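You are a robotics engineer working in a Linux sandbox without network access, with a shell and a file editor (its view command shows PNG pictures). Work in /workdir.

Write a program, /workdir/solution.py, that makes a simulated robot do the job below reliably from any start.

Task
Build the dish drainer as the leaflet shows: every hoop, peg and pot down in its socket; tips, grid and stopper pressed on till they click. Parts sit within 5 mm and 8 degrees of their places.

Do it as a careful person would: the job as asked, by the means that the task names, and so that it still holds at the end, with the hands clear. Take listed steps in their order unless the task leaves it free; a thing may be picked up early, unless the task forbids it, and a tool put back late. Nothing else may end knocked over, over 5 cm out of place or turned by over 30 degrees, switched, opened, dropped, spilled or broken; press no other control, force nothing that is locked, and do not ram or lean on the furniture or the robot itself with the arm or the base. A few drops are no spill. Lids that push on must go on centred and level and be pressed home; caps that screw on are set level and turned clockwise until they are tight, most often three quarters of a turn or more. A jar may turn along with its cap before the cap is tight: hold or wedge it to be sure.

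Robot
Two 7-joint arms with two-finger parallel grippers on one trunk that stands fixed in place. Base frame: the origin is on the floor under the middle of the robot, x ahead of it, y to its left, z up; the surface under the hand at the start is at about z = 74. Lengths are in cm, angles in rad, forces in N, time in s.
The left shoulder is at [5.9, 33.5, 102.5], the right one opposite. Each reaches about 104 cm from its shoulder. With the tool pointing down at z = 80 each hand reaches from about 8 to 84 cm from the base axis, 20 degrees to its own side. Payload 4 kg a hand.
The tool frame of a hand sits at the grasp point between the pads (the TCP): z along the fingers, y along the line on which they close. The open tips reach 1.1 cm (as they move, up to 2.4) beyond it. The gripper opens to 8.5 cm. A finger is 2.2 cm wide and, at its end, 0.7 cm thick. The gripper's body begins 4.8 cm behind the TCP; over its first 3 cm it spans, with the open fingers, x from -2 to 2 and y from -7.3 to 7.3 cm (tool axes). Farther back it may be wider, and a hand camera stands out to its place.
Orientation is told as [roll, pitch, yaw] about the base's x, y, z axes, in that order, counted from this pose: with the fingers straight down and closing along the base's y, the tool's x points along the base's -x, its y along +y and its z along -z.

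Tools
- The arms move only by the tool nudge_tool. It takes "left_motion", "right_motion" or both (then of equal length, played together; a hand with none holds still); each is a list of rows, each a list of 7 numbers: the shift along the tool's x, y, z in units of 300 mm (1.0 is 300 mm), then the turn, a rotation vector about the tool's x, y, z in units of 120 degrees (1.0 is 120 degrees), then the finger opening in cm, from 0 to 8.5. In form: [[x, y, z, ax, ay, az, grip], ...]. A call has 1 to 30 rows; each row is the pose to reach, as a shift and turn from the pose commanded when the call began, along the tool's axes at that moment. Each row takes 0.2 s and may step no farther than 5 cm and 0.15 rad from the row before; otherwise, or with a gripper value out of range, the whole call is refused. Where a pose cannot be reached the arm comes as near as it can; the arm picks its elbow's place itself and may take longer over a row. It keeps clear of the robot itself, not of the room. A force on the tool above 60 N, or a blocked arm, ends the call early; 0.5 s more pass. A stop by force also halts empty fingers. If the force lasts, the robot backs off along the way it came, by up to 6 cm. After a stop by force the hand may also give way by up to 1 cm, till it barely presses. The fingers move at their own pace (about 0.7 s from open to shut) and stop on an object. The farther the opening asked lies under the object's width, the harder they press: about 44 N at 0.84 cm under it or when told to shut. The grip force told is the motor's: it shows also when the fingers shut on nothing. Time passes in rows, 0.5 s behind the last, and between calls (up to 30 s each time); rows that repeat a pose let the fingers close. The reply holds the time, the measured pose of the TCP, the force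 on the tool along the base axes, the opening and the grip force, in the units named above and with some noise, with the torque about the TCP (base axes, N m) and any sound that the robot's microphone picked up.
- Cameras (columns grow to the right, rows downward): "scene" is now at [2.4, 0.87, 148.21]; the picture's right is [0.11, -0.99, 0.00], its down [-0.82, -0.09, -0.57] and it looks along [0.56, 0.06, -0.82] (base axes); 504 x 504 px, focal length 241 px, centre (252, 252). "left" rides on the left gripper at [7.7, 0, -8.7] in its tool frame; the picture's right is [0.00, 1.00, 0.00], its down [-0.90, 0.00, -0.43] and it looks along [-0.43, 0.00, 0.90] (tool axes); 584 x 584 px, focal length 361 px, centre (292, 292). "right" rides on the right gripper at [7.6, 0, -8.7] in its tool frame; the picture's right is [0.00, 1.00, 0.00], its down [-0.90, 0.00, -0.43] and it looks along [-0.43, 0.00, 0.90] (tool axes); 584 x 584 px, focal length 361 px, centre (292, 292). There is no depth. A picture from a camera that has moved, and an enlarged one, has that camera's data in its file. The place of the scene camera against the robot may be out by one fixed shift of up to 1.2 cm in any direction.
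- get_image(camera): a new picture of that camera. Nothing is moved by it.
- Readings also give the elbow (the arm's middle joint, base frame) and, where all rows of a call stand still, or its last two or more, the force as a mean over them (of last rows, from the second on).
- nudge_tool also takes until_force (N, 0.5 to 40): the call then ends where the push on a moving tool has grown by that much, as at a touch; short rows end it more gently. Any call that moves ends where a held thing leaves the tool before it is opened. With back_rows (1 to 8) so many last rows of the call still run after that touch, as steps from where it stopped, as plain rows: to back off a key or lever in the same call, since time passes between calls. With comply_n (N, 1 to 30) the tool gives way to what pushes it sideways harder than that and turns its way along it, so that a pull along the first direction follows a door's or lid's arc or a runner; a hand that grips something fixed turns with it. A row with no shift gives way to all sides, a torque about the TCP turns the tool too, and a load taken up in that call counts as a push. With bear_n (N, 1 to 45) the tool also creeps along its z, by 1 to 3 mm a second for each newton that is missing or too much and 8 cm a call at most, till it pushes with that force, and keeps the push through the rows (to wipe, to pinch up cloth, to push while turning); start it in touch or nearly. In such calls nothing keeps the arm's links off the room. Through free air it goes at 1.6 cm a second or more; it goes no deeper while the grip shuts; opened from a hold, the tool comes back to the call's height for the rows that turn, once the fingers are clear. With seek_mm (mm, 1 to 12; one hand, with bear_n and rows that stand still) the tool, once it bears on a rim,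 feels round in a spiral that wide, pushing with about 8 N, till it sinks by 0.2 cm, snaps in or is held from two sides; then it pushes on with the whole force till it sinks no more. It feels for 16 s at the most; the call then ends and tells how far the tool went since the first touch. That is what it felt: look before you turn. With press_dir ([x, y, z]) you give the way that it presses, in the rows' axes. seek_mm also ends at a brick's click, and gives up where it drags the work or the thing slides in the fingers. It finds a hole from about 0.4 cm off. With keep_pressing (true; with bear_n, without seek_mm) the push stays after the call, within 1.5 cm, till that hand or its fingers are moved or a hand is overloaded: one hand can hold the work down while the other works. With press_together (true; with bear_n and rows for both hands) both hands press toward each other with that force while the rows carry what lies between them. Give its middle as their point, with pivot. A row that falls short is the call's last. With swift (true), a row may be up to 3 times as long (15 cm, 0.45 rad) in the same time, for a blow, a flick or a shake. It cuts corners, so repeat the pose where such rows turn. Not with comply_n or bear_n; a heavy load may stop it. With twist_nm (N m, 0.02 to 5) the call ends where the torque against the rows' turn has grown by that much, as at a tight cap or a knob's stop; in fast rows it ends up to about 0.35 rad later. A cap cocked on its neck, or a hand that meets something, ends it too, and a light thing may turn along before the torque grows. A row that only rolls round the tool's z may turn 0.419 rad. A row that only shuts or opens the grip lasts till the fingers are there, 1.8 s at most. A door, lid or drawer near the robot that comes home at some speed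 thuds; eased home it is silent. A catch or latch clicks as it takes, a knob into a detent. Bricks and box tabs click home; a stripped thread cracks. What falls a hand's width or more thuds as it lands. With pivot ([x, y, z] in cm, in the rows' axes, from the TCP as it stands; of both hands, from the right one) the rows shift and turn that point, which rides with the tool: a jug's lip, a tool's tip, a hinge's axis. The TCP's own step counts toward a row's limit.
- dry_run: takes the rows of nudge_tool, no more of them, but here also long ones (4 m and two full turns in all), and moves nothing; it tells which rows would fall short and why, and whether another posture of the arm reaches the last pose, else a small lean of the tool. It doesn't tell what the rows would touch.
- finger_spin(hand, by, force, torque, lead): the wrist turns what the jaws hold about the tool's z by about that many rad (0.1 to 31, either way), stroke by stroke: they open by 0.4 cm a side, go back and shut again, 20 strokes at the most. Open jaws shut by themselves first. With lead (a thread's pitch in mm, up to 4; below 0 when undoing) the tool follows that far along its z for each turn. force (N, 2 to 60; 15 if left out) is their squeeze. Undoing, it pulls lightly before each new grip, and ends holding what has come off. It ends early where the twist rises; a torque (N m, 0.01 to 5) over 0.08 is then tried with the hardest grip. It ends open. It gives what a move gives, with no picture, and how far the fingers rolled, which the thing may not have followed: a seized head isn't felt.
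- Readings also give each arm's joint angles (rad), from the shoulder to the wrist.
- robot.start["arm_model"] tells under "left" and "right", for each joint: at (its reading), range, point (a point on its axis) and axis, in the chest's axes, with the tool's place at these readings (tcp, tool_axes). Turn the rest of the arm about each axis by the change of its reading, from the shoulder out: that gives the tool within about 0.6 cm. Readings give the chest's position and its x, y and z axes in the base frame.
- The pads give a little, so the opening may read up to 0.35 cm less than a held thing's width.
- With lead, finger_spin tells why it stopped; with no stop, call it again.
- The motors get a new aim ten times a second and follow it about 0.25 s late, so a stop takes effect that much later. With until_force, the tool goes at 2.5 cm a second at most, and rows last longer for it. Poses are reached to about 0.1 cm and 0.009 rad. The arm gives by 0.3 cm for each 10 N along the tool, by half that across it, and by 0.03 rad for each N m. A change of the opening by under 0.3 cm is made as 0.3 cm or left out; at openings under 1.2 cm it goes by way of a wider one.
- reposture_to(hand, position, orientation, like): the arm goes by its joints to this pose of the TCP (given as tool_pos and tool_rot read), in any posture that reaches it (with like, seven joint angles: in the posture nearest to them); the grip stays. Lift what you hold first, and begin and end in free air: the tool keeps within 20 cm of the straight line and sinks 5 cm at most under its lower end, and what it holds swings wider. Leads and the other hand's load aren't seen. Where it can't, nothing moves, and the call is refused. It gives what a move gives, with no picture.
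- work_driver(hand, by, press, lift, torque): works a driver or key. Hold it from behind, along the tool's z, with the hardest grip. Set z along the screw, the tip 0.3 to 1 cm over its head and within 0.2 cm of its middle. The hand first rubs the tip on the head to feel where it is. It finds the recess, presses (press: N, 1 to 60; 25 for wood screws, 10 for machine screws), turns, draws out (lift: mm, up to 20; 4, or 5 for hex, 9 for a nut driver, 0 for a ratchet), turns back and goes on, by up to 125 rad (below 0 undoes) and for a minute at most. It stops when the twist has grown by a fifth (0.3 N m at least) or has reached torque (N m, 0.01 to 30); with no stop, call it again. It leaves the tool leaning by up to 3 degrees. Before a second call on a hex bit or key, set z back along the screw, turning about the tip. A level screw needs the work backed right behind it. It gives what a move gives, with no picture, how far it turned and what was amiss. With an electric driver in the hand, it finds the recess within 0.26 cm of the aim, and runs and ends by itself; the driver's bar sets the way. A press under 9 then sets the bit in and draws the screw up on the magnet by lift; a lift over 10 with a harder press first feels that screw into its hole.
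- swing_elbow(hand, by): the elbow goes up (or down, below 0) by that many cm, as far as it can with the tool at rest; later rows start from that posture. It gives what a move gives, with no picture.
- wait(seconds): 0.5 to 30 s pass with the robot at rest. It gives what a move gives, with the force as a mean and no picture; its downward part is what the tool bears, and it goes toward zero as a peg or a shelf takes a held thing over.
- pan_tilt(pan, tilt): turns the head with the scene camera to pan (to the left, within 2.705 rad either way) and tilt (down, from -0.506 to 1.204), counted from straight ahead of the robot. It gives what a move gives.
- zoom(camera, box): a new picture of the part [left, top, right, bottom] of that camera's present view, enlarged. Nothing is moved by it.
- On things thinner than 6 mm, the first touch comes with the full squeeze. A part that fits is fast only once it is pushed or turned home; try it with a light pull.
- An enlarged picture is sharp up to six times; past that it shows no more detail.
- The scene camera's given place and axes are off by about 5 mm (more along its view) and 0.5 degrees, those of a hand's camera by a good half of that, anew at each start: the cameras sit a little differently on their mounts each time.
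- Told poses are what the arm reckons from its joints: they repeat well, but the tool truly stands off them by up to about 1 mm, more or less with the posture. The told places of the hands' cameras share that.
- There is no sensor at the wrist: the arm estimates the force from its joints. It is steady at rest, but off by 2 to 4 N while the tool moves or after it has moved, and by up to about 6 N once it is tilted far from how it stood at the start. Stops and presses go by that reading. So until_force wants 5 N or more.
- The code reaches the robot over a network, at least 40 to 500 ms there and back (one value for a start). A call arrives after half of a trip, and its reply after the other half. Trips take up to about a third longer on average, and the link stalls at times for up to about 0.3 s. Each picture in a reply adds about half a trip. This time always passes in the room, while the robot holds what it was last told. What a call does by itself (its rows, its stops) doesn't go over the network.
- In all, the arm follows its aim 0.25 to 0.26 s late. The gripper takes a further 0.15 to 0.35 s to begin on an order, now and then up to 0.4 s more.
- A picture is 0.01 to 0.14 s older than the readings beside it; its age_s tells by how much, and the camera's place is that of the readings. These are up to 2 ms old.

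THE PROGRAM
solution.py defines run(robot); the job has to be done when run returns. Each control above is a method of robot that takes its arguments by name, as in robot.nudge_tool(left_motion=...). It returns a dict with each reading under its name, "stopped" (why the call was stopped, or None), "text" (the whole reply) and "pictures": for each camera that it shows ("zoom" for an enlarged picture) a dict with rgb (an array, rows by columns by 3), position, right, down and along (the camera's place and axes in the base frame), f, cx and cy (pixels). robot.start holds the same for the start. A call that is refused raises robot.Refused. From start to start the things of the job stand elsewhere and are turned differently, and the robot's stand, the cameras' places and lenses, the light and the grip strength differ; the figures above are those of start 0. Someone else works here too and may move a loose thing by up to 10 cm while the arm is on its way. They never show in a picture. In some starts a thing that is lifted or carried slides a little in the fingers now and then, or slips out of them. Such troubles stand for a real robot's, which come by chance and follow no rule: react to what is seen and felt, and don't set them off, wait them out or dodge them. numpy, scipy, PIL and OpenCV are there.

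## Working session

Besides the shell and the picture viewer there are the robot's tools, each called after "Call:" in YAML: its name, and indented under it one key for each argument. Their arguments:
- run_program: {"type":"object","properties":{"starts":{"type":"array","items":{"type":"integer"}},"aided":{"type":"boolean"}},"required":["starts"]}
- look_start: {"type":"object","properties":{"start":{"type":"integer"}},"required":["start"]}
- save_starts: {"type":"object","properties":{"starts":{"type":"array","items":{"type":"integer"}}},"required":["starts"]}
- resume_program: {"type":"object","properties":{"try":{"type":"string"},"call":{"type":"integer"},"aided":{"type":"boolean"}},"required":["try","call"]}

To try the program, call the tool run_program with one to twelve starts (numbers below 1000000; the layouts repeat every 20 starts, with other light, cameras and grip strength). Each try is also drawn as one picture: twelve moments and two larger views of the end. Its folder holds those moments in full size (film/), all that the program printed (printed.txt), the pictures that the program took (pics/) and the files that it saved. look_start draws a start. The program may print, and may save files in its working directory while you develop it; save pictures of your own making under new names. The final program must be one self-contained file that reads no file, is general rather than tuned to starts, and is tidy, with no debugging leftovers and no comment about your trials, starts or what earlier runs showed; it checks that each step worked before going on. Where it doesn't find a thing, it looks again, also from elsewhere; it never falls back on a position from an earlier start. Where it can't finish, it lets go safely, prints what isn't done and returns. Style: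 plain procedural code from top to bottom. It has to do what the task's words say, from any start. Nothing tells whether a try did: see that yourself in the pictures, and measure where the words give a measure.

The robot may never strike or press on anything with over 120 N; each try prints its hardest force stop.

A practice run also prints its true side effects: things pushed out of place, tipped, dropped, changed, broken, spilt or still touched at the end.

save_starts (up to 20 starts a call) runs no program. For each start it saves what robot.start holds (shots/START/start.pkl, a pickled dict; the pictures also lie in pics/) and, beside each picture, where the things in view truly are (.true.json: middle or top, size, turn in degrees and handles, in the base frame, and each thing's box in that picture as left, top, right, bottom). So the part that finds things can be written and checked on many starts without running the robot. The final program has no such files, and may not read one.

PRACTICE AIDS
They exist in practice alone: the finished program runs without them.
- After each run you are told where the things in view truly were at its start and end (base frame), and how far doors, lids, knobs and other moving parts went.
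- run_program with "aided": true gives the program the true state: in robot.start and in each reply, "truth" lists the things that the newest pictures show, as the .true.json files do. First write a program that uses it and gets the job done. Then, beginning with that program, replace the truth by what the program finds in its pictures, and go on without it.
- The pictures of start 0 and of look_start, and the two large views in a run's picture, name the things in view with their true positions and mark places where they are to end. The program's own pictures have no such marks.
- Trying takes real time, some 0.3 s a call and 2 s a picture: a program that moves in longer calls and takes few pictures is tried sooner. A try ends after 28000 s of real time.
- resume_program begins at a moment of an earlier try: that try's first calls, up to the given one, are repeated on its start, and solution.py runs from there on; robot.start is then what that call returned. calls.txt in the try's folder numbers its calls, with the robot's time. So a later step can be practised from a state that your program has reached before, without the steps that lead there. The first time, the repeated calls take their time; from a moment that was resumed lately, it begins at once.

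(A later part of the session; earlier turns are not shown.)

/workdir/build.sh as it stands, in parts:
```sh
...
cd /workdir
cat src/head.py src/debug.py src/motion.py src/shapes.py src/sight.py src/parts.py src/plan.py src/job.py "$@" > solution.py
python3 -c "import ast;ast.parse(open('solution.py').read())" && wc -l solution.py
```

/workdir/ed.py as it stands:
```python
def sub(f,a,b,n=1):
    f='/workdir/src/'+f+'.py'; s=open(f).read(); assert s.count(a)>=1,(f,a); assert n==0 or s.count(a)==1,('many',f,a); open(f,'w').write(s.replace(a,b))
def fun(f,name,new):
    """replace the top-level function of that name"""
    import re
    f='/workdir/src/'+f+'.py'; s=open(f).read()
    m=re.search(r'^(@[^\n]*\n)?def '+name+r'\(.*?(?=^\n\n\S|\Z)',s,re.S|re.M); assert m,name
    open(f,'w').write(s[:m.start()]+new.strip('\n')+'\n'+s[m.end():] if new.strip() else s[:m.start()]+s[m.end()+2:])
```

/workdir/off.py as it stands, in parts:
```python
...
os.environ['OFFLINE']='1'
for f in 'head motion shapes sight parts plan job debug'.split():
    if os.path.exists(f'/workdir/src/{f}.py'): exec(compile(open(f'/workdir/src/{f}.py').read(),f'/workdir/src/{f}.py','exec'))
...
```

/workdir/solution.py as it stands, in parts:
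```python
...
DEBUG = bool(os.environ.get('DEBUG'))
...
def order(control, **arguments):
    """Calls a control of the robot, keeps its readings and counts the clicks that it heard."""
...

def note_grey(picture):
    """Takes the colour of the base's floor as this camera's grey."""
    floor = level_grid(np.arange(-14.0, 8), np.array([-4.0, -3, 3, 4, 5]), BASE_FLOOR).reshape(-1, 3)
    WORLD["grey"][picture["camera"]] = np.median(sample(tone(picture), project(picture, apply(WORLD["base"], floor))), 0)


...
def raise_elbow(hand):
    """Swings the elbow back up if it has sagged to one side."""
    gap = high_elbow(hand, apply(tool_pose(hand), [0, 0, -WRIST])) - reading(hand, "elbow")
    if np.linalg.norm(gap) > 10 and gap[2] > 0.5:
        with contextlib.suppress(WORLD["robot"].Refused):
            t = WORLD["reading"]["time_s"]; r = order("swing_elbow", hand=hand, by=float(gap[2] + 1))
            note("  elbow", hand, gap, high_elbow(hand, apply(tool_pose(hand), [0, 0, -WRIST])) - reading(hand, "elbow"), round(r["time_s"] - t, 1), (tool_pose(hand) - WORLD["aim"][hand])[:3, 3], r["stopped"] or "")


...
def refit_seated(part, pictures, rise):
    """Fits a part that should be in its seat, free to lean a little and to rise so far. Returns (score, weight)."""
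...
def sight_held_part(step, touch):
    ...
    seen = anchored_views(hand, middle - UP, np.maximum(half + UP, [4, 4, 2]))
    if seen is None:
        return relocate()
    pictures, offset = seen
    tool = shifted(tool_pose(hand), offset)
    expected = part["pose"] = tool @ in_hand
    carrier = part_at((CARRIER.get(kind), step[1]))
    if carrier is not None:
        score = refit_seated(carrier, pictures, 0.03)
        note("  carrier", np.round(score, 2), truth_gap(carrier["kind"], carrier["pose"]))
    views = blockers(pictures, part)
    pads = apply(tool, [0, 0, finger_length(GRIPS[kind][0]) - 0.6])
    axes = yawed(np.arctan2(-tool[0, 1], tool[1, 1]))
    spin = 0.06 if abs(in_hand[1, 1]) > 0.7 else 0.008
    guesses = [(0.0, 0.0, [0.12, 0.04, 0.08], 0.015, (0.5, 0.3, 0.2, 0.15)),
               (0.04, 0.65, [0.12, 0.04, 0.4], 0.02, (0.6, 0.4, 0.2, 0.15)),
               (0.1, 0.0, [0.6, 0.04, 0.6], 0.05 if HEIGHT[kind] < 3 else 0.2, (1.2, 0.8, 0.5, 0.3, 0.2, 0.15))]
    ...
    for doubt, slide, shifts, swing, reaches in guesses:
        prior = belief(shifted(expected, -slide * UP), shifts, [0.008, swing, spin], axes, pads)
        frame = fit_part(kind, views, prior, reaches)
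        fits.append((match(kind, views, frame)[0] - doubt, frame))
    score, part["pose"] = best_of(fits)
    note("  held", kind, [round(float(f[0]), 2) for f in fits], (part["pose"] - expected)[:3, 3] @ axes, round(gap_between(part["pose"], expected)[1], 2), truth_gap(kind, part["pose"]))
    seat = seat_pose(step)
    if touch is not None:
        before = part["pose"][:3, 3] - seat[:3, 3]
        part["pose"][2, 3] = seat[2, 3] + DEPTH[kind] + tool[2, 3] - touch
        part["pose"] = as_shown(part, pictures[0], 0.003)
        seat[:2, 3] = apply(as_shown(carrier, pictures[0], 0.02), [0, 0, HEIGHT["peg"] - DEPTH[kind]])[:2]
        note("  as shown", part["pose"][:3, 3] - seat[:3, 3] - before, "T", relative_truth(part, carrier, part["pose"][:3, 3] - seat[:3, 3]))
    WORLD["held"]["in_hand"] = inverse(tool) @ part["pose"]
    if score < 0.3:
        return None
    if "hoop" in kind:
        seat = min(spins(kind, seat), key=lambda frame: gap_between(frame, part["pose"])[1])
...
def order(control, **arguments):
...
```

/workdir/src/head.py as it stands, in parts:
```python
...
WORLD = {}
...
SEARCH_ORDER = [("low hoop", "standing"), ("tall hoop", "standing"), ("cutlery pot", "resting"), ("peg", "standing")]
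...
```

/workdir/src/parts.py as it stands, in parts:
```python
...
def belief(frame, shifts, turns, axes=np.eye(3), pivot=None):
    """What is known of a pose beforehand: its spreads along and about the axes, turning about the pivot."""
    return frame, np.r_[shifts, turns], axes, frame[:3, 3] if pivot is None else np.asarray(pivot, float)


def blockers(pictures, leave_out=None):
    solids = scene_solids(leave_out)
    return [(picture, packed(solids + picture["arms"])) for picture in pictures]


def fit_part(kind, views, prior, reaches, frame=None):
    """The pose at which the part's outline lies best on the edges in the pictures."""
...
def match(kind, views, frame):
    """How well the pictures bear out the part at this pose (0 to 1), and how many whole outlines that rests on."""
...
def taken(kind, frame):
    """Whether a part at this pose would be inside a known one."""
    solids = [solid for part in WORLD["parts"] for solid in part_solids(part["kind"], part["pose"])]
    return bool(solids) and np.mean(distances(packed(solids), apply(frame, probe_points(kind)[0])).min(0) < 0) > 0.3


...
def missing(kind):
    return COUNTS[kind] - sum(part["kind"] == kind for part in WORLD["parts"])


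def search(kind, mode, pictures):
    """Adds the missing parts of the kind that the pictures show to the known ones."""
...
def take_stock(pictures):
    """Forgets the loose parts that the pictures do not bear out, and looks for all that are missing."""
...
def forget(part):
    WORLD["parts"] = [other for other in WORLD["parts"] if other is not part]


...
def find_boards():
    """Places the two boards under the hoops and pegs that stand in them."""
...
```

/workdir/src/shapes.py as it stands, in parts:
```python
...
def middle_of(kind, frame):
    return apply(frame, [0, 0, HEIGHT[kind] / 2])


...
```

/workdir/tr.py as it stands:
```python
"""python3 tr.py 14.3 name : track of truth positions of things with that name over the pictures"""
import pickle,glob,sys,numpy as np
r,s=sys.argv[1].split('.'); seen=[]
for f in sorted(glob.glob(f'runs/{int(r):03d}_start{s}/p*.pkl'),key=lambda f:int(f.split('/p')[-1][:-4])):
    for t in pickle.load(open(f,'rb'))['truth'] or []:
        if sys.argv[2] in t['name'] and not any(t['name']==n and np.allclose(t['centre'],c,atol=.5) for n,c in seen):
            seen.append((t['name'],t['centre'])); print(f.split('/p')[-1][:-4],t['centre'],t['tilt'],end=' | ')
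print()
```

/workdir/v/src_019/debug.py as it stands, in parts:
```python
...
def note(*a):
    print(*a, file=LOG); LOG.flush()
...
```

```bash
cd /workdir; sed -n 1,224p src/parts.py
```

```text
# ---------------------------------------------------------------- finding parts

def ramp(values, zero, one):
    return np.clip((values - zero) / (one - zero), 0, 1)


def colour_map(picture, colour):
    """How much each pixel looks like the colour, judged against the grey of the base."""
    if picture.get("colour") != colour:
        light, red, yellow = (tone(picture) - WORLD["grey"][picture["camera"]]).transpose(2, 0, 1)
        warmth = (red + yellow) / 0.36
        plain = ramp(red, -0.2, -0.08)
        picture["colour"], picture["likeness"] = colour, {
            "teal": lambda: ramp(red, -0.08, -0.4),
            "orange": lambda: ramp(warmth, 1.7, 2.7),
            "wood": lambda: ramp(warmth, 0.55, 0.75) * ramp(warmth, 1.7, 1.45) * ramp(light, -0.5, -0.3),
            "black": lambda: plain * ramp(warmth, 0.85, 0.55) * ramp(light, -0.3, -0.65),
            "white": lambda: (plain * ramp(warmth, 0.95, 0.65) * ramp(light, -1.2, -0.7)
                              * ramp(warmth + np.maximum(light, 0), 0.1, 0.3)),
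        }[colour]()
    return picture["likeness"]


def in_sight(camera, points, pack):
    """Which points are not hidden from the camera's place by the solids."""
    lengths = np.linalg.norm(camera - points, axis=1)
    rays = (camera - points) / lengths[:, None]
    middle = points.mean(0)
    spread = np.linalg.norm(points - middle, axis=1).max() + 1.5
    near = distances(pack, np.linspace(middle, camera, int(lengths.mean() / 2) + 2)).min(1) < spread
    along, seen = np.full(len(points), 0.35), np.ones(len(points), bool)
    if near.any():
        pack = [column[near] for column in pack]
        for _ in range(24):
            todo = np.flatnonzero(seen & (along < lengths - 3))
            if not len(todo):
                break
            gaps = distances(pack, points[todo] + along[todo, None] * rays[todo]).min(0)
            seen[todo] = gaps > 0.06
            along[todo] += np.maximum(gaps, 0.25)
    return seen


def outline(picture, kind, frame, pack):
    """The visible outline of a part: its points, their pixels, their outward normals, and the share they make up."""
    camera = eye(picture)
    starts, ends = [], []
    for cloud in CLOUDS[kind]:
        points = apply(frame, cloud)
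        corners = cv2.convexHull(project(picture, points, camera).astype(np.float32), returnPoints=False).ravel()
        starts.append(points[corners])
        ends.append(points[np.roll(corners, -1)])
    firsts = np.cumsum([0] + [len(corners) for corners in starts[:-1]])
    starts, ends = np.concatenate(starts), np.concatenate(ends)
    anchors = project(picture, starts, camera)
    sides = project(picture, ends, camera) - anchors
    normals = unit(sides[:, ::-1] * [1, -1])
    run = np.r_[0, np.cumsum(np.linalg.norm(sides, axis=1))]
    count = 60 + 15 * len(firsts)
    side, share = np.divmod(np.interp((np.arange(count) + 0.5) / count * run[-1], run, np.arange(len(run))), 1)
    side = side.astype(int)
    points = starts[side] + share[:, None] * (ends - starts)[side]
    pixels = project(picture, points, camera)
    depths = (pixels + 1.5 * normals[side]) @ normals.T - (normals * anchors).sum(1)
    outer = (np.maximum.reduceat(depths, firsts, axis=1) > 0).all(1)
    seen = outer & in_frame(picture, pixels, 5)
    if seen.any():
        seen[seen] = in_sight(camera[:3, 3], points[seen], pack)
    return points[seen], pixels[seen], normals[side][seen], seen.sum() / max(outer.sum(), 1)


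def find_edges(picture, colour, pixels, normals, reach, scale):
    """For each pixel, the offset along its normal to the best edge of that colour, and how clear the edge is."""
    step = max(0.5, 0.015 * scale)
    blur = max(1.0, 0.035 * scale) / step
    side = int(np.ceil(max(2.0, 0.1 * scale) / step))
    count = int(np.ceil(max(reach * scale, 1.5) / step)) + 1
    offsets = np.arange(-count - 2 * side, count + 2 * side + 1) * step
    lines = pixels[:, None] + offsets[:, None] * normals[:, None]
    profile = sample(picture["rgb"], lines).astype(np.float32) + 8
    profile = cv2.GaussianBlur(profile / profile.mean(1, keepdims=True), (2 * int(2.5 * blur) + 1, 1), blur)
    slope = np.gradient(profile, axis=1) * 3.5 * blur
    grey = slope.mean(-1)
    strength = np.sqrt(grey ** 2 + 5 * ((slope - grey[..., None]) ** 2).sum(-1))
    strength *= (grey > 0) | (colour != "black")
    likeness = cv2.blur(sample(colour_map(picture, colour), lines), (side | 1, 1))
    inside, outside = likeness[:, side:-3 * side], likeness[:, 3 * side:-side]
    floor, tolerance = {"white": (0.3, 0.5), "black": (0.0, 0.5)}.get(colour, (0.0, 0.85))
    strength, offsets = strength[:, 2 * side:-2 * side], offsets[2 * side:-2 * side]
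    clarity = strength / (strength + 0.15) * (floor + (1 - floor) * inside) * (1 - tolerance * outside)
    before, peak, after = strength[:, :-2], strength[:, 1:-1], strength[:, 2:]
    clarity = clarity[:, 1:-1] * (peak >= before) * (peak >= after)
    best = (clarity * np.exp(-0.7 * (offsets[1:-1] / offsets[-1]) ** 2)).argmax(1)
    at = np.arange(len(best)), best
    return offsets[1:-1][best] + step * vertex(before[at], peak[at], after[at]), clarity[at]


def belief(frame, shifts, turns, axes=np.eye(3), pivot=None):
    """What is known of a pose beforehand: its spreads along and about the axes, turning about the pivot."""
    return frame, np.r_[shifts, turns], axes, frame[:3, 3] if pivot is None else np.asarray(pivot, float)


def blockers(pictures, leave_out=None):
    solids = scene_solids(leave_out)
    return [(picture, packed(solids + picture["arms"])) for picture in pictures]


def fit_part(kind, views, prior, reaches, frame=None):
    """The pose at which the part's outline lies best on the edges in the pictures."""
    expected, spreads, axes, pivot = prior
    frame = expected if frame is None else frame
    grip = apply(inverse(expected), pivot)
    stiffness = np.kron(np.eye(2), axes.T) / spreads[:, None]
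    size = 6 + 2 * len(views)
    for reach in reaches:
        centre = apply(frame, grip)
        rows, misses, weights = [np.zeros((0, size))], [[]], [[]]
        for k, (picture, pack) in enumerate(views):
            points, pixels, normals, share = outline(picture, kind, frame, pack)
            if len(points) < 6:
                continue
            camera = eye(picture)
            local = apply(inverse(camera), points)
            scale = picture["f"] / local[:, 2]
            offsets, clarity = find_edges(picture, COLOUR[kind], pixels, normals, reach, scale.mean())
            ways = np.c_[normals, -(normals * local[:, :2]).sum(1) / local[:, 2]] @ camera[:3, :3].T
            row = np.zeros((len(points), size))
            row[:, :3], row[:, 3:6], row[:, 6 + 2 * k:8 + 2 * k] = ways, np.cross(points - centre, ways), normals
            rows.append(row)
            misses.append(offsets / scale)
            weights.append(clarity ** 2 * share * 60 / len(points) / (0.03 ** 2 + (0.5 / scale) ** 2))
        rows, misses, weights = np.concatenate(rows), np.concatenate(misses), np.concatenate(weights)
        held = np.diag(np.r_[np.zeros(6), np.full(size - 6, 1 / 0.06 ** 2)])
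        held[:6, :6] = stiffness.T @ stiffness
        pull = -held[:, :6] @ np.r_[centre - pivot, turn_vector(frame[:3, :3] @ expected[:3, :3].T)]
        change = np.zeros(size)
        for width in np.geomspace(reach, max(reach / 4, 0.04), 5):
            trust = weights / (1 + ((misses - rows @ change) / width) ** 2) ** 2
            change = np.linalg.solve(rows.T * trust @ rows + held, rows.T @ (trust * misses) + pull)
        rotation = turn(change[3:6]) @ frame[:3, :3]
        frame = pose(centre + change[:3] - rotation @ grip, rotation)
    return frame


def hollowness(kind, views, frame):
    """Above zero if the part's mouth looks darker than its rim, and its other end does not."""
    height, facing, inner, outer = MOUTH[kind]
    angles = np.arange(16) * np.pi / 8
    circle = np.c_[np.cos(angles), np.sin(angles), np.zeros(16)]
    total, weight = 0.0, 0.1
    for sign in (1, -1):
        end = frame @ pose([0, 0, height if sign > 0 else HEIGHT[kind] - height])
        rim = apply(end, np.linspace(inner - 0.05, outer - 0.05, 4)[:, None, None] * circle)
        hole = apply(end, np.concatenate([circle * inner * 0.3, circle * inner * 0.65]))
        for picture, pack in views:
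            camera = eye(picture)[:3, 3]
            squareness = sign * facing * end[:3, 2] @ unit(camera - end[:3, 3])
            if (squareness > 0.15 and in_frame(picture, project(picture, rim)).all()
                    and in_sight(camera, hole, pack).all()):
                edge, middle = (sample(picture["light"], project(picture, points)) for points in (rim, hole))
                contrast = np.median(edge.max(0)) - middle.mean() + middle.std()
                if DEBUG: note("   hollow", kind, round(np.degrees(tilt_of(frame))), sign, round(squareness, 2), round(float(contrast), 2))
                total += sign * squareness * np.clip((contrast - 0.17) / 0.1, -1, 1)
                weight += squareness
    return total / weight


def match(kind, views, frame):
    """How well the pictures bear out the part at this pose (0 to 1), and how many whole outlines that rests on."""
    total, weight = 0.0, 0.0
    for picture, pack in views:
        points, pixels, normals, share = outline(picture, kind, frame, pack)
        if len(points) >= 6:
            scale = picture["f"] / np.linalg.norm(points.mean(0) - eye(picture)[:3, 3])
            offsets, clarity = find_edges(picture, COLOUR[kind], pixels, normals, 0.22, scale)
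            shift = np.linalg.solve(normals.T * clarity @ normals + 0.05 * len(points) * np.eye(2),
                                    normals.T @ (clarity * offsets))
            near = np.exp(-0.5 * (offsets - normals @ shift) ** 2 / ((0.06 * scale) ** 2 + 0.5 ** 2))
            total += share * np.mean(ramp(clarity, 0.08, 0.35) * near)
            weight += share
    return total / (weight + 0.02), weight


def resting(kind, rotation, position, floor):
    """The pose with this rotation, its middle over the position, and its lowest point on the floor."""
    frame = pose(-rotation @ [0, 0, HEIGHT[kind] / 2], rotation)
    return shifted(frame, [position[0], position[1], floor - lowest(kind, frame)])


@functools.lru_cache(None)
def trial_rotations(kind, mode):
    """The turns to try for a part that is "standing", "resting" on something level, or lying "anyhow"."""
    rotations = []
    for tilt in np.radians({"standing": [0], "resting": RESTS[kind], "anyhow": range(0, 181, 15)}[mode]):
        count = max(round((8 if HEIGHT[kind] < 2 else 24) * np.sin(tilt)), 1)
        rolls = range(0, 180, 15) if "hoop" in kind and (mode == "anyhow" or tilt == 0) else [0]
        rotations += [yawed(2 * np.pi * k / count) @ turn([0, tilt, 0]) @ yawed(np.radians(roll))
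                      for k in range(count) for roll in rolls]
    return rotations


def cover(picture, solids):
    """Where the solids show in the picture."""
    mask = np.zeros((picture["size"],) * 2, np.float32)
    view = inverse(eye(picture))
    for frame, half, radius in solids:
        local = apply(view @ frame, surface_points(half + 0.1, radius, max(radius / 2, half.max() / 3)))
        pixels = project(picture, local[local[:, 2] > 1], np.eye(4))
        if len(pixels) > 2:
            cv2.fillConvexPoly(mask, cv2.convexHull(pixels.astype(np.int32)), 1)
    return mask


def colour_volume(pictures, colour, xs, ys, zs):
    """For each place in a block of space, how well the pictures agree that something unknown has the colour."""
    known = [solid for part in WORLD["parts"] for solid in part_solids(part["kind"], part["pose"])]
    known += [(frame, half + [0, 1, 1], radius) for frame, half, radius in leaflet_solids()[:1]]
    sums = np.full((len(zs), len(xs), len(ys), 2), [0, 0.4], np.float32)
    for picture in pictures:
        trust = 0.3 if colour == "white" and picture["camera"] != "scene" else 1.0
        free = trust * (1 - cover(picture, known + picture["arms"]))
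        free[[0, -1]] = free[:, [0, -1]] = 0
```

```bash
cd /workdir; cat > e1.py <<'EOF'
from ed import *
fun('parts','take_stock','''def take_stock(pictures):
    """Looks for all loose parts that are missing or not where they were. One that is found nowhere may be hidden."""
    doubted = []
    for part in [part for part in WORLD["parts"] if part["place"] is None]:
        views = blockers(pictures, part)
        frame = fit_part(part["kind"], views, belief(part["pose"], [0.3, 0.3, 0.02], [0.01] * 3), (0.5, 0.3))
        score, weight = match(part["kind"], views, frame)
        if weight > 0.5 and score < 0.35:
            note("  gone", part["kind"], middle_of(part["kind"], frame), round(score, 2))
            doubted.append((part, missing(part["kind"])))
            forget(part)
    for kind, mode in SEARCH_ORDER:
        if missing(kind):
            search(kind, mode, pictures)
            find_boards()
    for part, lacking in doubted[::-1]:
        if missing(part["kind"]) > lacking and not taken(part["kind"], part["pose"]):
            WORLD["parts"].append(part)
''')
EOF
python3 e1.py; for s in 62 63 66 65; do echo == $s; grep -B9 "^missed \(tip\|stopper\)" runs/020_start$s/log.txt | grep -v "PIC\|elbow" | sed -E 's/ q \[[^]]*\]//; s/row [0-9]+ \((left|right) hand\): the force on the tool//' | grep "way\|before\|missed\|until" | cut -c1-190; done
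```

```text
== 62
way ('right', False, 2.8, 'lean', array([10., 10.]), 'to', 0)
before grasp tip [0.03 0.   0.  ] 0.96 1.0 T [0.04 0.03 0.05] tilt 0/0
 . 589.9 r [ 34.04 -25.03  77.99] e [-0.01  0.03  0.32] [ 2. -0.  2.] F [-0.5, 1.2, 0.2] op 3.15 {'until_force': 9}  changed by as much as  
missed tip 0.32165790617473533 3.08
== 63
way ('right', False, 2.2, 'lean', array([0., 0.]), 'to', 0)
before grasp tip [ 0.01 -0.    0.01] 0.94 1.0 T [-0.07  0.08  0.06] tilt 1/0
 . 551.1 r [ 47.31 -21.64  77.65] e [-0.02 -0.01  0.  ] [-5.  1.  3.] F [0.8, 1.7, 3.5] op 3.08 {'until_force': 9}  
missed tip 0.0017935744162400624 3.08
way ('right', False, 2.6, 'lean', array([0., 0.]), 'to', 0)
before grasp tip [-0.   -0.02  0.01] 0.95 1.0 T [-0.07  0.1   0.06] tilt 0/0
 . 607.7 r [ 37.68 -24.13  78.1 ] e [ 0.04 -0.02  0.6 ] [-0. -0. -3.] F [1.6, 0.8, 2.8] op 3.08 {'until_force': 9}  changed by as much as  
missed tip 0.5990373148398618 3.08
== 66
way ('right', False, 1.6, 'lean', array([0., 1.]), 'to', 1)
before grasp tip [0.03 0.02 0.01] 0.95 1.0 T [0.11 0.03 0.05] tilt 0/0
 . 645.6 r [ 39.21 -29.14  78.09] e [ 0.01 -0.06  0.45] [-0.  2.  1.] F [1.7, 0.7, 1.8] op 3.15 {'until_force': 9}  changed by as much as  
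missed tip 0.4523406209762584 3.15
== 65
way ('right', False, 0.0, 'lean', array([0., 0.]), 'to', 0)
before grasp stopper [-0.05  0.   -0.01] 0.96 1.0 
 . 115.7 r [ 55.17 -16.77  78.78] e [ 0.03 -0.    0.  ] [ 1.  4. -2.] F [1.6, 1.0, -1.1] op 3.81 {'until_force': 9}  
missed stopper 0.0021779227639910914 3.81
```

```bash
cd /workdir; for s in 62 63 66 65; do echo == $s; grep -B6 "^missed \(tip\|stopper\)" runs/020_start$s/log.txt | grep -v "elbow" | sed -E 's/ q \[[^]]*\]//; s/row [0-9]+ \((left|right) hand\): the force on the tool//' | cut -c1-170; done; cat drop.py
```

```text
== 62
before grasp tip [0.03 0.   0.  ] 0.96 1.0 T [0.04 0.03 0.05] tilt 0/0
 . 587.9 r [ 34.   -25.02  80.09] e [-0.05  0.04  0.02] [ 4. -0.  2.] F [-1.9, 0.0, -1.6] op 3.15   
 . 589.9 r [ 34.04 -25.03  77.99] e [-0.01  0.03  0.32] [ 2. -0.  2.] F [-0.5, 1.2, 0.2] op 3.15 {'until_force': 9}  changed by as much as  
 . 591.4 r [ 34.05 -25.02  77.99] e [0.01 0.01 0.  ] [ 2.  0. -0.] F [-0.3, 1.1, -0.8] op 0.0   
 . 593.1 r [ 34.05 -25.02  77.99] e [0.01 0.01 0.  ] [ 1.  0. -0.] F [-0.2, 1.1, -0.7] op 3.08   
 . 594.7 r [ 34.09 -25.06  82.99] e [ 0.05 -0.03  0.  ] [ 1. -2. -0.] F [-0.6, -1.1, -2.9] op 3.08   
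missed tip 0.32165790617473533 3.08
== 63
before grasp tip [ 0.01 -0.    0.01] 0.94 1.0 T [-0.07  0.08  0.06] tilt 1/0
 . 549.3 r [ 47.25 -21.64  79.86] e [-0.08 -0.01 -0.08] [-5.  1.  3.] F [0.0, 1.6, 1.3] op 3.08   
 . 551.1 r [ 47.31 -21.64  77.65] e [-0.02 -0.01  0.  ] [-5.  1.  3.] F [0.8, 1.7, 3.5] op 3.08 {'until_force': 9}  
 . 552.6 r [ 47.31 -21.65  77.65] e [-0.01 -0.01  0.  ] [5. 2. 2.] F [0.6, 2.0, 1.7] op 0.0   
 . 554.0 r [ 47.31 -21.65  77.66] e [-0.01 -0.01  0.01] [4. 1. 2.] F [0.6, 1.9, 1.8] op 3.08   
 . 555.4 r [ 47.31 -21.73  82.7 ] e [-0.01 -0.09  0.05] [ 2. -1.  0.] F [0.7, 1.1, 1.7] op 3.08   
missed tip 0.0017935744162400624 3.08
--
 . 604.7 r [ 37.64 -24.09  87.5 ] e [ 0.01 -0.01  0.01] [-0.  6.  2.] F [0.6, 2.0, 2.0] op 3.08   
PIC 139 right
before grasp tip [-0.   -0.02  0.01] 0.95 1.0 T [-0.07  0.1   0.06] tilt 0/0
 . 606.0 r [ 37.61 -24.14  79.95] e [-0.03 -0.03  0.01] [-5. -0.  3.] F [0.1, 2.3, 2.4] op 3.08   
 . 607.7 r [ 37.68 -24.13  78.1 ] e [ 0.04 -0.02  0.6 ] [-0. -0. -3.] F [1.6, 0.8, 2.8] op 3.08 {'until_force': 9}  changed by as much as  
 . 608.9 r [ 37.68 -24.12  82.17] e [0.   0.01 0.07] [ 1. -2. -0.] F [1.8, 1.6, 1.8] op 3.08   
missed tip 0.5990373148398618 3.08
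== 66
 . 642.3 r [ 39.2  -29.03  87.63] e [ 0.02  0.06 -0.  ] [2. 1. 1.] F [1.6, 1.1, 1.0] op 3.15   
PIC 145 right
before grasp tip [0.03 0.02 0.01] 0.95 1.0 T [0.11 0.03 0.05] tilt 0/0
 . 643.7 r [ 39.22 -29.11  79.95] e [ 0.02 -0.03  0.02] [-2.  1.  1.] F [0.8, 0.9, 0.9] op 3.15   
 . 645.6 r [ 39.21 -29.14  78.09] e [ 0.01 -0.06  0.45] [-0.  2.  1.] F [1.7, 0.7, 1.8] op 3.15 {'until_force': 9}  changed by as much as  
 . 646.8 r [ 39.21 -29.13  82.06] e [ 0.    0.01 -0.03] [-2. -1. -0.] F [-0.2, -0.2, 0.2] op 3.15   
missed tip 0.4523406209762584 3.15
== 65
before grasp stopper [-0.05  0.   -0.01] 0.96 1.0 
 . 114.0 r [ 55.19 -16.8   80.76] e [ 0.05 -0.03  0.02] [ 1.  4. -4.] F [0.6, 0.5, -0.3] op 3.81   
 . 115.7 r [ 55.17 -16.77  78.78] e [ 0.03 -0.    0.  ] [ 1.  4. -2.] F [1.6, 1.0, -1.1] op 3.81 {'until_force': 9}  
 . 117.4 r [ 55.16 -16.77  78.79] e [ 0.02 -0.    0.01] [ 0. -6. -2.] F [1.3, 1.4, -1.3] op 0.0   
 . 119.0 r [ 55.16 -16.77  78.78] e [ 0.01 -0.   -0.  ] [ 0. -5. -1.] F [1.4, 1.5, -1.3] op 3.81   
 . 120.5 r [ 55.12 -16.76  83.81] e [-0.03  0.01  0.03] [ 2. -5. -1.] F [0.1, 0.7, -1.4] op 3.81   
missed stopper 0.0021779227639910914 3.81


DROPS = dict(rng=None, plan={}, count=DROPCOUNT, salt=DROPSALT, kinds=DROPKINDS)
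CAP = 1800
_order, _install = order, install
def install(step):
    if DROPS['rng'] is None:
        rng = DROPS['rng'] = np.random.default_rng([DROPS['salt'], int(WORLD['robot'].start['pictures']['scene']['rgb'].sum())])
        steps = [s for s in SEATS if s[0] in DROPS['kinds'] or not DROPS['kinds']]
        DROPS['plan'] = {steps[n]: rng.uniform(0, 1) for n in rng.permutation(len(steps))[:DROPS['count']]}
    DROPS['step'], DROPS['run'] = step, 0.0
    return _install(step)
def order(control, **arguments):
    held = WORLD['held']; share = DROPS['plan'].get(DROPS.get('step'))
    if control == 'nudge_tool' and held and share is not None and 'until_force' not in arguments and arguments[held['hand'] + '_motion'][0][6] == 0:
        key = held['hand'] + '_motion'; rows = arguments[key]
        if DROPS['run'] == 0: DROPS['length'] = 14 + np.linalg.norm((seat_pose(DROPS['step']) - held['part']['pose'])[:2, 3])
        path = DROPS['run'] + 1e-6 + np.cumsum(np.linalg.norm(np.diff(np.r_[[[0, 0, 0]], np.array(rows)[:, :3]], axis=0), axis=1)) * 30
        DROPS['run'] = path[-1]
        if path[-1] > 1 + share * DROPS['length']:
            n = int(np.argmax(path > 1 + share * DROPS['length'])); del DROPS['plan'][DROPS['step']]
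            _order(control, **{key: rows[:n + 1]})
            _order(control, **{key: [[0] * 6 + [GRIPS[held['part']['kind']][0] + 1.7]] * 2})
            reply = _order(control, **{key: [[0] * 7] * 2})
            note('FORCED DROP', held['part']['kind']); reply['stopped'] = 'the held thing left the tool'
            return reply
    return _order(control, **arguments)
```

```bash
cd /workdir; for s in 62 63 66; do echo == $s; python3 tr.py 20.$s 'peg tip' | cut -c1-600; grep -n -A12 "^missed tip" runs/020_start$s/log.txt | grep "examined\|PIC.*scene\|hunt" | cut -c1-140 | head -5; done
```

```text
== 62
001 [22.6, -23.3, 75.3] 38 | 001 [34.0, -25.1, 75.7] 0 | 001 [44.3, -29.6, 75.7] 0 | 106 [43.4, -22.2, 75.7] 0 | 123 [49.9, 9.0, 87.8] 1 | 127 [48.4, 9.4, 85.6] 1 | 133 [47.4, -59.7, 74.9] 0 | 137 [39.6, 8.7, 87.9] 0 | 141 [40.9, 9.0, 85.6] 0 | 147 [32.1, 8.1, 87.8] 1 | 151 [33.4, 8.6, 85.6] 0 | 
494-PIC 108 scene
495-examined tip [0.0] [ 34.04 -25.07  75.74] 0 T [-9.36 -2.87  0.04] tilt 0/0
496-hunt tip [ 34.04 -25.07  75.75]
498-PIC 109 scene
499-PIC 110 scene
== 63
001 [43.7, -16.4, 75.7] 0 | 001 [47.6, -21.8, 75.7] 0 | 001 [63.5, -44.9, 75.0] 134 | 105 [60.8, 9.3, 87.6] 1 | 109 [61.7, 8.0, 85.6] 0 | 115 [37.7, -24.2, 75.7] 0 | 144 [54.7, 7.4, 87.9] 0 | 148 [54.2, 8.9, 85.6] 1 | 154 [49.9, -54.0, 75.1] 90 | 158 [43.6, -61.1, 74.9] 0 | 162 [45.3, 10.5, 87.8] 0 | 166 [46.8, 9.8, 85.6] 0 | 
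525-PIC 117 scene
526-examined tip [0.0] [ 47.33 -21.62  75.74] 0 T [9.63 2.58 0.04] tilt 0/0
527-hunt tip [ 47.33 -21.62  75.76]
530-PIC 118 scene
531-PIC 119 scene
== 66
001 [39.1, -29.1, 75.7] 0 | 001 [35.6, -35.1, 75.7] 0 | 001 [47.3, -14.9, 75.7] 0 | 124 [36.8, -2.1, 87.8] 1 | 130 [37.0, -2.8, 87.7] 5 | 140 [35.9, -0.9, 85.6] 2 | 150 [44.2, -2.2, 87.8] 1 | 154 [43.4, -0.6, 85.6] 0 | 160 [49.7, -1.2, 87.8] 0 | 164 [50.9, -0.4, 85.6] 0 | 
648-PIC 148 scene
649-examined tip [1.04, 1.04] [ 39.19 -29.09  75.74] 0 T [0.09 0.01 0.04] tilt 0/0
```

```bash
cd /workdir; grep -n "note(\|trace(\|keep(\|summary(\|DEBUG" src/sight.py src/shapes.py | cut -c1-170; grep -hn "note(" src/motion.py src/parts.py src/plan.py src/job.py | grep -v "^[0-9]*: *note(" | cut -c1-120; python3 -c "import pyflakes" ; python3 -c "import pycodestyle"; sed -n 1,211p src/sight.py
```

```text
src/sight.py:68:            return keep(develop(camera, reply["pictures"]["zoom"]), reply)
src/sight.py:70:    return keep(develop(camera, reply["pictures"][camera]), reply)
src/sight.py:211:    note("calibration", len(sightings), np.median(np.abs(fit.fun)).round(2), {c: (m * [1, 1, 1, 1000, 1000, 1000, 1, 1, 1]).round(2).tolist() for c, m in
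164:                if DEBUG: note("   hollow", kind, round(np.degrees(tilt_of(frame))), sign, round(squareness, 2), rou
267:        if DEBUG: note("   place", kind, mode, round(float(scores.max()), 2), grid[i, j])
339:        if fits[-1][1] is not None: note("  fit", kind, round(fits[-1][0], 2), middle_of(kind, fits[-1][1]), round(n
42:    else: note("BASE MOVED", WORLD["base"][:2, 3] - before[:2, 3])


# ---------------------------------------------------------------- pictures

def develop(camera, raw):
    """A picture with its camera's told pose and the robot's state at that moment."""
    axes = np.array([raw["right"], raw["down"], raw["along"]], float).T
    picture = dict(camera=camera, f=raw["f"], centre=np.array([raw["cx"], raw["cy"]], float),
                   told=pose(raw["position"], Rotation.from_matrix(axes).as_matrix()),
                   rgb=np.asarray(raw["rgb"], np.uint8), size=len(raw["rgb"]),
                   arms=[solid for hand in SIDE for solid in arm_solids(hand)[:-1 if hand == camera else None]])
    picture["light"] = tone(picture)[..., 0].copy()
    return picture


def tone(picture):
    """Lightness, redness and yellowness of each pixel, as logarithms."""
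    red, green, blue = np.log(cv2.GaussianBlur(picture["rgb"].astype(np.float32), (0, 0), 0.8) + 8).transpose(2, 0, 1)
    return np.dstack([(red + green + blue) / 3, red - green, green - blue])


def eye(picture):
    return shifted(picture["told"] @ WORLD["mount"][picture["camera"]], WORLD["offset"][picture["camera"]])


def project(picture, points, frame=None):
    local = apply(inverse(eye(picture) if frame is None else frame), points)
    return picture["centre"] + picture["f"] * local[..., :2] / np.maximum(local[..., 2:], 0.5)


def on_level(picture, pixels, height):
    """Where the rays through these pixels meet a level plane."""
    frame = eye(picture)
    flat = (np.asarray(pixels, float) - picture["centre"]) / picture["f"]
    rays = np.concatenate([flat, np.ones_like(flat[..., :1])], -1) @ frame[:3, :3].T
    return frame[:3, 3] + rays * (height - frame[2, 3]) / np.minimum(rays[..., 2:], -0.05)


def in_frame(picture, pixels, margin=2):
    return ((pixels > margin) & (pixels < picture["size"] - margin)).all(-1)


def sample(image, pixels):
    grid = (np.asarray(pixels) - 0.5).astype(np.float32)
    flat = grid.reshape(-1, 2)
    padded = np.pad(flat, ((0, -len(flat) % 1024), (0, 0))).reshape(-1, 1024, 2)
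    values = cv2.remap(image, padded, None, cv2.INTER_LINEAR, borderMode=cv2.BORDER_REPLICATE)
    return values.reshape(-1, *image.shape[2:])[:len(flat)].reshape(grid.shape[:-1] + image.shape[2:])


def level_grid(xs, ys, height):
    return np.stack(np.broadcast_arrays(xs[:, None], ys[None, :], height), -1).astype(float)


def snapshot(camera, points=None):
    """A new picture; enlarged round the given points, if there are any."""
    raw = WORLD["robot"].start["pictures"][camera]
    if points is not None:
        size = len(raw["rgb"])
        view = dict(centre=np.array([raw["cx"], raw["cy"]]), f=raw["f"])
        frame = eye(WORLD["head"]) if camera == "scene" else tool_pose(camera) @ WORLD["camera_place"][camera]
        pixels = np.clip(project(view, points, frame), 0, size)
        low, high = pixels.min(0), pixels.max(0)
        half = np.clip((high - low).max() / 2, size / 12, size / 2)
        if half < 0.45 * size:
            middle = np.clip((low + high) / 2, half, size - half)
            reply = order("zoom", camera=camera, box=[*map(float, middle - half), *map(float, middle + half)])
            return keep(develop(camera, reply["pictures"]["zoom"]), reply)
    reply = order("get_image", camera=camera)
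    return keep(develop(camera, reply["pictures"][camera]), reply)


def box_round(centre, half):
    return np.asarray(centre, float) + CUBE * half


def viewing_pose(hand, point, distance, rotation, row=-0.25):
    """The tool pose that shows the point above the fingers in the hand's picture."""
    place = WORLD["camera_place"][hand]
    ray = unit(rotation @ place[:3, :3] @ [0, row, 1])
    return pose(np.asarray(point) - distance * ray - rotation @ place[:3, 3], rotation)


def set_up_cameras():
    pictures = {camera: develop(camera, raw) for camera, raw in WORLD["robot"].start["pictures"].items()}
    WORLD["mount"] = {camera: np.eye(4) for camera in pictures}
    WORLD["camera_place"] = {hand: inverse(tool_pose(hand)) @ pictures[hand]["told"] for hand in SIDE}


# ---------------------------------------------------------------- the base

def find_base_roughly(picture):
    """The pose of the grey tray on the warmer table, up to a half turn."""
    cell = 0.5
    xs, ys = np.arange(0, 110, cell), np.arange(-60, 70, cell)
    pixels = project(picture, level_grid(xs, ys, TABLE + 1.2))
    warmth = sample(tone(picture), pixels)[..., 1:].sum(-1)
    wood = np.percentile(warmth[60:160, 40:-40], 70)
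    greyness = (np.clip((wood - warmth) / 0.2, 0, 2) - 1).astype(np.float32) * in_frame(picture, pixels)
    span = np.arange(-48, 49) * cell
    best = (-np.inf, None)
    for angle in np.radians(np.arange(0, 180, 3)):
        local = np.abs(level_grid(span, span, 0) @ yawed(angle))[..., :2] - BASE_HALF
        edge = local.max(-1)
        inner, outer = (edge < 0) & (edge > -2.5), (edge > 0.5) & (edge < 2.5)
        kernel = inner / inner.sum() - outer / outer.sum() + 0.5 * (edge < 0) / (edge < 0).sum()
        score = cv2.filter2D(greyness, -1, kernel.astype(np.float32), borderType=cv2.BORDER_CONSTANT)
        i, j = np.unravel_index(score.argmax(), score.shape)
        if score[i, j] > best[0]:
            best = (score[i, j], pose([xs[i], ys[j], TABLE], yawed(angle)))
    return best[1] if best[0] > 1.0 else None


def ring_response(picture, clear, base, socket, reach, cell):
    """How well a socket's bright top ring fits at each place within reach of where it should be."""
    centre, inner, outer = SOCKETS[socket]
    span = np.arange(-round((outer + 0.2) / cell), round((outer + 0.2) / cell) + 1) * cell
    wide = np.arange(-(len(span) // 2 + round(reach / cell)), len(span) // 2 + round(reach / cell) + 1) * cell
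    pixels = project(picture, apply(base, level_grid(wide, wide, 0) + centre))
    patch = cv2.GaussianBlur(sample(picture["light"], pixels), (0, 0), 0.8)
    slopes = np.array(np.gradient(patch, cell))
    slopes = slopes / (np.hypot(*slopes) + 0.8) * in_frame(picture, pixels) * sample(clear, pixels)
    offsets = level_grid(span, span, 0)[..., :2]
    radius = np.linalg.norm(offsets, axis=-1) + 1e-9
    profile = np.exp(-(radius - inner) ** 2 / 0.005) / inner - np.exp(-(radius - outer) ** 2 / 0.005) / outer
    profile /= np.abs(profile).sum()
    return sum(cv2.matchTemplate(slopes[k].astype(np.float32), (profile * offsets[..., k] / radius).astype(np.float32),
                                 cv2.TM_CCORR) for k in (0, 1))


def socket_marks(picture, base, reach=0.5, swing=0.0):
    """Finds the sockets near where the base's pose puts them. Returns (score, {socket: pixel})."""
    cell = 0.05
    parts = [solid for part in WORLD["parts"] for solid in part_solids(part["kind"], part["pose"])]
    clear = 1 - cover(picture, picture["arms"] + parts)
    shown = {}
    for socket, (centre, _, outer) in SOCKETS.items():
        pixels = project(picture, apply(base, piece_points((pose(centre), [(0, outer)]), 16)))
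        shown[socket] = np.mean(in_frame(picture, pixels) * sample(clear, pixels))
    sockets = [socket for socket in SOCKETS if shown[socket] > 0.35]
    if not sockets:
        return 0.0, {}
    slack = int(np.ceil(swing * 17 / cell)) + 5
    steps = round(reach / cell)
    maps = [ring_response(picture, clear, base, socket, (steps + slack) * cell, cell) for socket in sockets]
    widened = [cv2.dilate(cv2.GaussianBlur(m, (0, 0), 1.0), np.ones((5, 5))) for m in maps]
    centres = np.array([SOCKETS[socket][0] for socket in sockets])
    best = (-np.inf, None)
    for angle in np.linspace(-swing, swing, 2 * int(swing / 0.008) + 1):
        corners = np.round((centres @ yawed(angle).T - centres)[:, :2] / cell).astype(int) + slack
        total = sum(m[i:i + 2 * steps + 1, j:j + 2 * steps + 1] for m, (i, j) in zip(widened, corners))
        if total.max() > best[0]:
            best = (total.max(), corners + np.unravel_index(total.argmax(), total.shape))
    marks = {}
    for socket, centre, response, (i, j) in zip(sockets, centres, maps, best[1]):
        window = response[i - 4:i + 5, j - 4:j + 5]
        di, dj = np.unravel_index(window.argmax(), window.shape)
        i, j = i + di - 4, j + dj - 4
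        if response[i, j] > 0.1 + 0.1 * shown[socket]:
            peak = np.array([i + vertex(*response[i - 1:i + 2, j]), j + vertex(*response[i, j - 1:j + 2])])
            marks[socket] = project(picture, apply(base, centre + [*(peak - steps - slack) * cell, 0]))
    return best[0] / sum(shown[socket] for socket in sockets), marks


def vertex(before, peak, after):
    """Offset of the top of a parabola through three equally spaced values."""
    return np.clip((before - after) / (2 * np.minimum(before - 2 * peak + after, -1e-9)), -1, 1)


def socket_misses(picture, marks, base, frame):
    """Sideways misses of the marks, in cm at the sockets."""
    points = apply(base, [SOCKETS[socket][0] for socket in marks])
    scale = np.linalg.norm(points - frame[:3, 3], axis=1, keepdims=True) / picture["f"]
    return ((project(picture, points, frame) - np.array(list(marks.values()))) * scale).ravel()


def slid(base, change):
    return pose(base[:3, 3] + [change[0], change[1], 0], yawed(change[2]) @ base[:3, :3])


def fit_base(picture, marks, base):
    """The base's pose on the table that explains the marks."""
    def misses(change):
        return np.r_[socket_misses(picture, marks, slid(base, change), eye(picture)) / 0.04, change / [3, 3, 0.02]]
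    return slid(base, least_squares(misses, np.zeros(3), loss="soft_l1").x)


def calibrate(sightings):
    """Fits the cameras' mounts, the arms' offsets and the base's pose to the sockets seen from several poses."""
    cameras = ["scene", *SIDE]

    def unpack(values):
        return slid(WORLD["base"], values[:3]), values[3:30].reshape(3, 9), values[30:].reshape(-1, 3)

    def misses(values):
        base, errors, sags = unpack(values)
        spreads = np.repeat([[0.8, 0.01, 0.8], [0.35, 0.005, 0.12], [0.35, 0.005, 0.12]], 3, axis=1)
        result = [sags.ravel() / 0.06, (errors / spreads).ravel()]
        for (picture, marks), sag in zip(sightings, sags):
            error = errors[cameras.index(picture["camera"])]
            frame = shifted(picture["told"] @ pose(error[:3], turn(error[3:6])), error[6:] + sag)
            result.append(socket_misses(picture, marks, base, frame) / 0.025)
        return np.concatenate(result)

    start = least_squares(misses, np.zeros(30 + 3 * len(sightings)), x_scale="jac").x
    fit = least_squares(misses, start, loss="soft_l1", x_scale="jac")
    WORLD["base"], errors, sags = unpack(fit.x)
    for camera, error in zip(cameras, errors):
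        WORLD["mount"][camera], WORLD["offset"][camera] = pose(error[:3], turn(error[3:6])), error[6:]
    WORLD["aim"] = {hand: shifted(aim, WORLD["offset"][hand]) for hand, aim in WORLD["aim"].items()}
    note("calibration", len(sightings), np.median(np.abs(fit.fun)).round(2), {c: (m * [1, 1, 1, 1000, 1000, 1000, 1, 1, 1]).round(2).tolist() for c, m in zip(cameras, errors)}, np.abs(sags).max().round(2))Traceback (most recent call last):
  File "<string>", line 1, in <module>
    import pyflakes
ModuleNotFoundError: No module named 'pyflakes'
Traceback (most recent call last):
  File "<string>", line 1, in <module>
    import pycodestyle
ModuleNotFoundError: No module named 'pycodestyle'
```

```bash
cd /workdir; cat > final.py <<'EOF'
"""Builds the final solution.py: the sources without their debugging lines."""
import ast, builtins, re, sys
text = "".join(open(f"src/{n}.py").read().rstrip("\n") + "\n" for n in "head motion shapes sight parts plan job".split())
text = re.sub(r'keep\((develop\(.*\)), reply\)', r'\1', text)
out = []
for line in text.split("\n"):
    s = line.strip()
    if re.match(r'(note|trace|summary)\(|(if .*|else): note\(', s) or s.endswith("# dbg"):
        continue
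    out.append(line)
text = "\n".join(out)
for a, b in [('t = WORLD["reading"]["time_s"]; r = order(', 'order('), ('score = refit_seated(carrier', 'refit_seated(carrier')]:
    text = text.replace(a, b)
tree = ast.parse(text)
top = {n.name for n in tree.body if isinstance(n, ast.FunctionDef)}
top |= {t.id for n in tree.body if not isinstance(n, ast.FunctionDef) for t in ast.walk(n) if isinstance(t, ast.Name) and isinstance(t.ctx, ast.Store)}
top |= {(a.asname or a.name) for n in tree.body if isinstance(n, (ast.Import, ast.ImportFrom)) for a in n.names}
used = {t.id for t in ast.walk(tree) if isinstance(t, ast.Name) and isinstance(t.ctx, ast.Load)}
print("unused top:", sorted(top - used - {"run"}))
for f in tree.body:
    if isinstance(f, ast.FunctionDef):
        stores = {t.id for t in ast.walk(f) if isinstance(t, ast.Name) and isinstance(t.ctx, ast.Store)}
        args = {a.arg for a in ast.walk(f) if isinstance(a, ast.arg)} | {g.name for g in ast.walk(f) if isinstance(g, ast.FunctionDef) and g is not f}
        loads = {t.id for t in ast.walk(f) if isinstance(t, ast.Name) and isinstance(t.ctx, ast.Load)}
        if (stores | args) - loads - {"_"}: print("unused in", f.name, (stores | args) - loads - {"_"})
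        if loads - stores - args - top - set(dir(builtins)): print("UNDEFINED in", f.name, loads - stores - args - top - set(dir(builtins)))
        if (stores | args) & (top - {"k", "x", "y", "side", "hand", "kind"}): print("shadows in", f.name, (stores | args) & (top - {"k", "x", "y", "side", "hand", "kind"}))
print("long:", [n + 1 for n, l in enumerate(text.split("\n")) if len(l) > 124], "lines", text.count("\n"))
assert not re.search(r'truth|pickle|open\(|DEBUG|note\(', text.replace("note_grey(", ""))
open(sys.argv[1] if len(sys.argv) > 1 else "solution.py", "w").write(text)
EOF
python3 - <<'EOF'
from ed import *
sub('job','        before = part["pose"][:3, 3] - seat[:3, 3]\n','        before = part["pose"][:3, 3] - seat[:3, 3]  # dbg\n')
EOF
python3 final.py v/final.py; sed -n 1,60p mock.py
```

```text
unused top: ['on_level']
shadows in piece_points {'piece'}
shadows in piece_solid {'piece'}
shadows in piece_surface {'piece'}
shadows in part_solids {'piece'}
shadows in outline {'run'}
unused in colour_volume {'layer'}
shadows in hand_points {'clouds'}
unused in find_base {'score'}
long: [1598, 1754] lines 2143
"""Crude kinematic stand-in for the robot, to catch programming errors: python3 mock.py LAYOUT [drop_at_pick_n ...]"""
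exec(open('off.py').read())
import copy, io
s=int(sys.argv[1]); DROPS=[int(a) for a in sys.argv[2:]]
P,T=survey_run(s); W=pickle.load(open(f'v/world{s}.pkl','rb')); BASE=WORLD['base']; START=pickle.load(open(f'shots/{s}/start.pkl','rb'))
PLACE=dict(WORLD['camera_place']); SCENE=develop("scene",START["pictures"]["scene"])["told"]; WORLD.update(W); FIX=fixture_solids()
RGB={'white':(235,232,225),'teal':(20,130,120),'orange':(240,110,20),'black':(25,25,25)}
rng=np.random.default_rng(s)
class Refused(Exception): pass
class Mock:
    Refused=Refused
    def __init__(m):
        m.start=START; m.t=0; m.tool={h:pose(START[h+'_tool_pos'],pointing_down(*START[h+'_tool_rot'][::-1])) for h in SIDE}; m.op={h:8.5 for h in SIDE}
        m.parts=copy.deepcopy(W['parts']); m.held=None; m.picks=0; m.heard=''; m.carried=0
    def reply(m,stopped=None,**k):
        r=dict(stopped=stopped,text=m.heard,time_s=round(m.t,1),**k); m.heard=''
        for h in SIDE:
            t=m.tool[h]; r.update({h+'_tool_pos':t[:3,3].tolist(),h+'_tool_rot':Rotation.from_matrix(t[:3,:3]@FINGERS_DOWN).as_euler('xyz').tolist(),h+'_ft_force':[0,0,0],h+'_opening':m.op[h],h+'_joint angles':[0,0,0,1,0,1,0],h+'_elbow':high_elbow(h,apply(t,[0,0,-WRIST])).tolist()})
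        r['truth']=[dict(name=p['kind'],centre=middle_of(p['kind'],p['pose']),tilt=round(np.degrees(tilt_of(p['pose'])))) for p in m.parts]
        return r
    def settle(m,p,drop=False):
        k=p['kind']; F=p['pose']
        for step,xyz in SEATS.items():
            S=BASE@pose(xyz)
            if step[0]==k and not drop and np.linalg.norm((S-F)[:2,3])<.5 and abs(S[2,3]-F[2,3])<1.5: p['pose']=S; return
        tl=np.degrees(tilt_of(F)); rest=0 if tl<=RIGHTS_ITSELF.get(k,0)+5 else min(RESTS[k],key=lambda r:abs(r-tl)); R=frame_along([0,0,0],F[:3,2])[:3,:3]@turn([0,np.radians(rest-tl),0]); c=middle_of(k,F)
        if drop:
            for _ in range(99):
                R=yawed(rng.uniform(0,7))@turn([0,np.radians(rng.choice(RESTS[k][1:] or [0])),0]); c2=c+[*rng.normal(0,6,2),0]; G=resting(k,R,c2,floor_height(c2[None])[0])
                if c2[0]>BASE[0,3]-15 and distances(packed(FIX+[x for q in m.parts if q is not p for x in part_solids(q['kind'],q['pose'])]),apply(G,SURFACE[k])).min()>-.1: break
            c=c2; print('DROPPED',k,c)
        p['pose']=resting(k,R,c,floor_height(c[None])[0])
    def dry_run(m,**k): return dict(text='every row is in reach',stopped=None)
    def swing_elbow(m,**k): return m.reply()
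    def pan_tilt(m,**k): return m.reply()
    def reposture_to(m,hand,position,orientation,like): m.tool[hand]=pose(position,pointing_down(*orientation[::-1])); return m.reply()
    def nudge_tool(m,left_motion=None,right_motion=None,until_force=None,**k):
        h='left' if left_motion else 'right'; rows=left_motion or right_motion; o=m.tool[h]; assert 1<=len(rows)<=30; m.t+=.7
        for r in rows:
            g=o@pose(np.array(r[:3])*30,turn(np.array(r[3:6])*np.radians(120))); d,a=gap_between(g,m.tool[h]); assert d<=5 and a<=.15,(d,a); m.tool[h]=g; m.t+=.2
            if m.held and m.held[0]==h:
                p=m.held[1]; p['pose']=g@m.held[2]; m.carried+=d
                if r[6]>m.op[h]: m.held=None; m.settle(p); m.op[h]=r[6]
                elif m.picks in DROPS and m.carried>12: m.held=None; m.settle(p,True); m.op[h]=0; return m.reply('the held thing left the tool')
                elif p['kind']=='tip' and until_force and p['pose'][2,3]<85.5 and any(.3<np.linalg.norm((q['pose']-p['pose'])[:2,3])<1.4 for q in m.parts if q['kind']=='peg'): return m.reply('force')
                elif p['kind'] in CLICKS and until_force and r is rows[-1]: m.heard='heard: snap'
            else:
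                for p in m.parts:
                    w=GRIPS[p['kind']][0]
                    if r[6]<w<m.op[h] and distances(packed(part_solids(p['kind'],p['pose'])),apply(g,[[x,0,finger_length(w)-d] for x in (-.7,0,.7) for d in (.1,1,1.6)])).min()<0: m.held=(h,p,inverse(g)@p['pose']); m.op[h]=w; m.picks+=1; m.carried=0
                if not(m.held and m.held[0]==h): m.op[h]=r[6]
            gap=distances(packed(FIX+[x for p in m.parts if not(m.held and p is m.held[1]) for x in part_solids(p['kind'],p['pose'])]),apply(g,hand_points(round(m.op[h],1))[0])).min()
            if gap<-.3: print('HIT',h,round(float(gap),1),g[:3,3],round(m.t))
        return m.reply()
    def render(m,camera,box=None):
        raw=START['pictures'][camera]; n=len(raw['rgb']); E=SCENE if camera=='scene' else m.tool[camera]@PLACE[camera]; f,c=raw['f'],np.array([raw['cx'],raw['cy']])
        if box: z=584/(box[2]-box[0]); f*=z; c=(c-box[:2])*z; n=584
        im=np.full((n,n,3),(60,55,55),np.uint8); V=inverse(E); m.t+=.4
        def fill(pts,col):
            L=apply(V,pts); L=L[L[:,2]>1.5]
```

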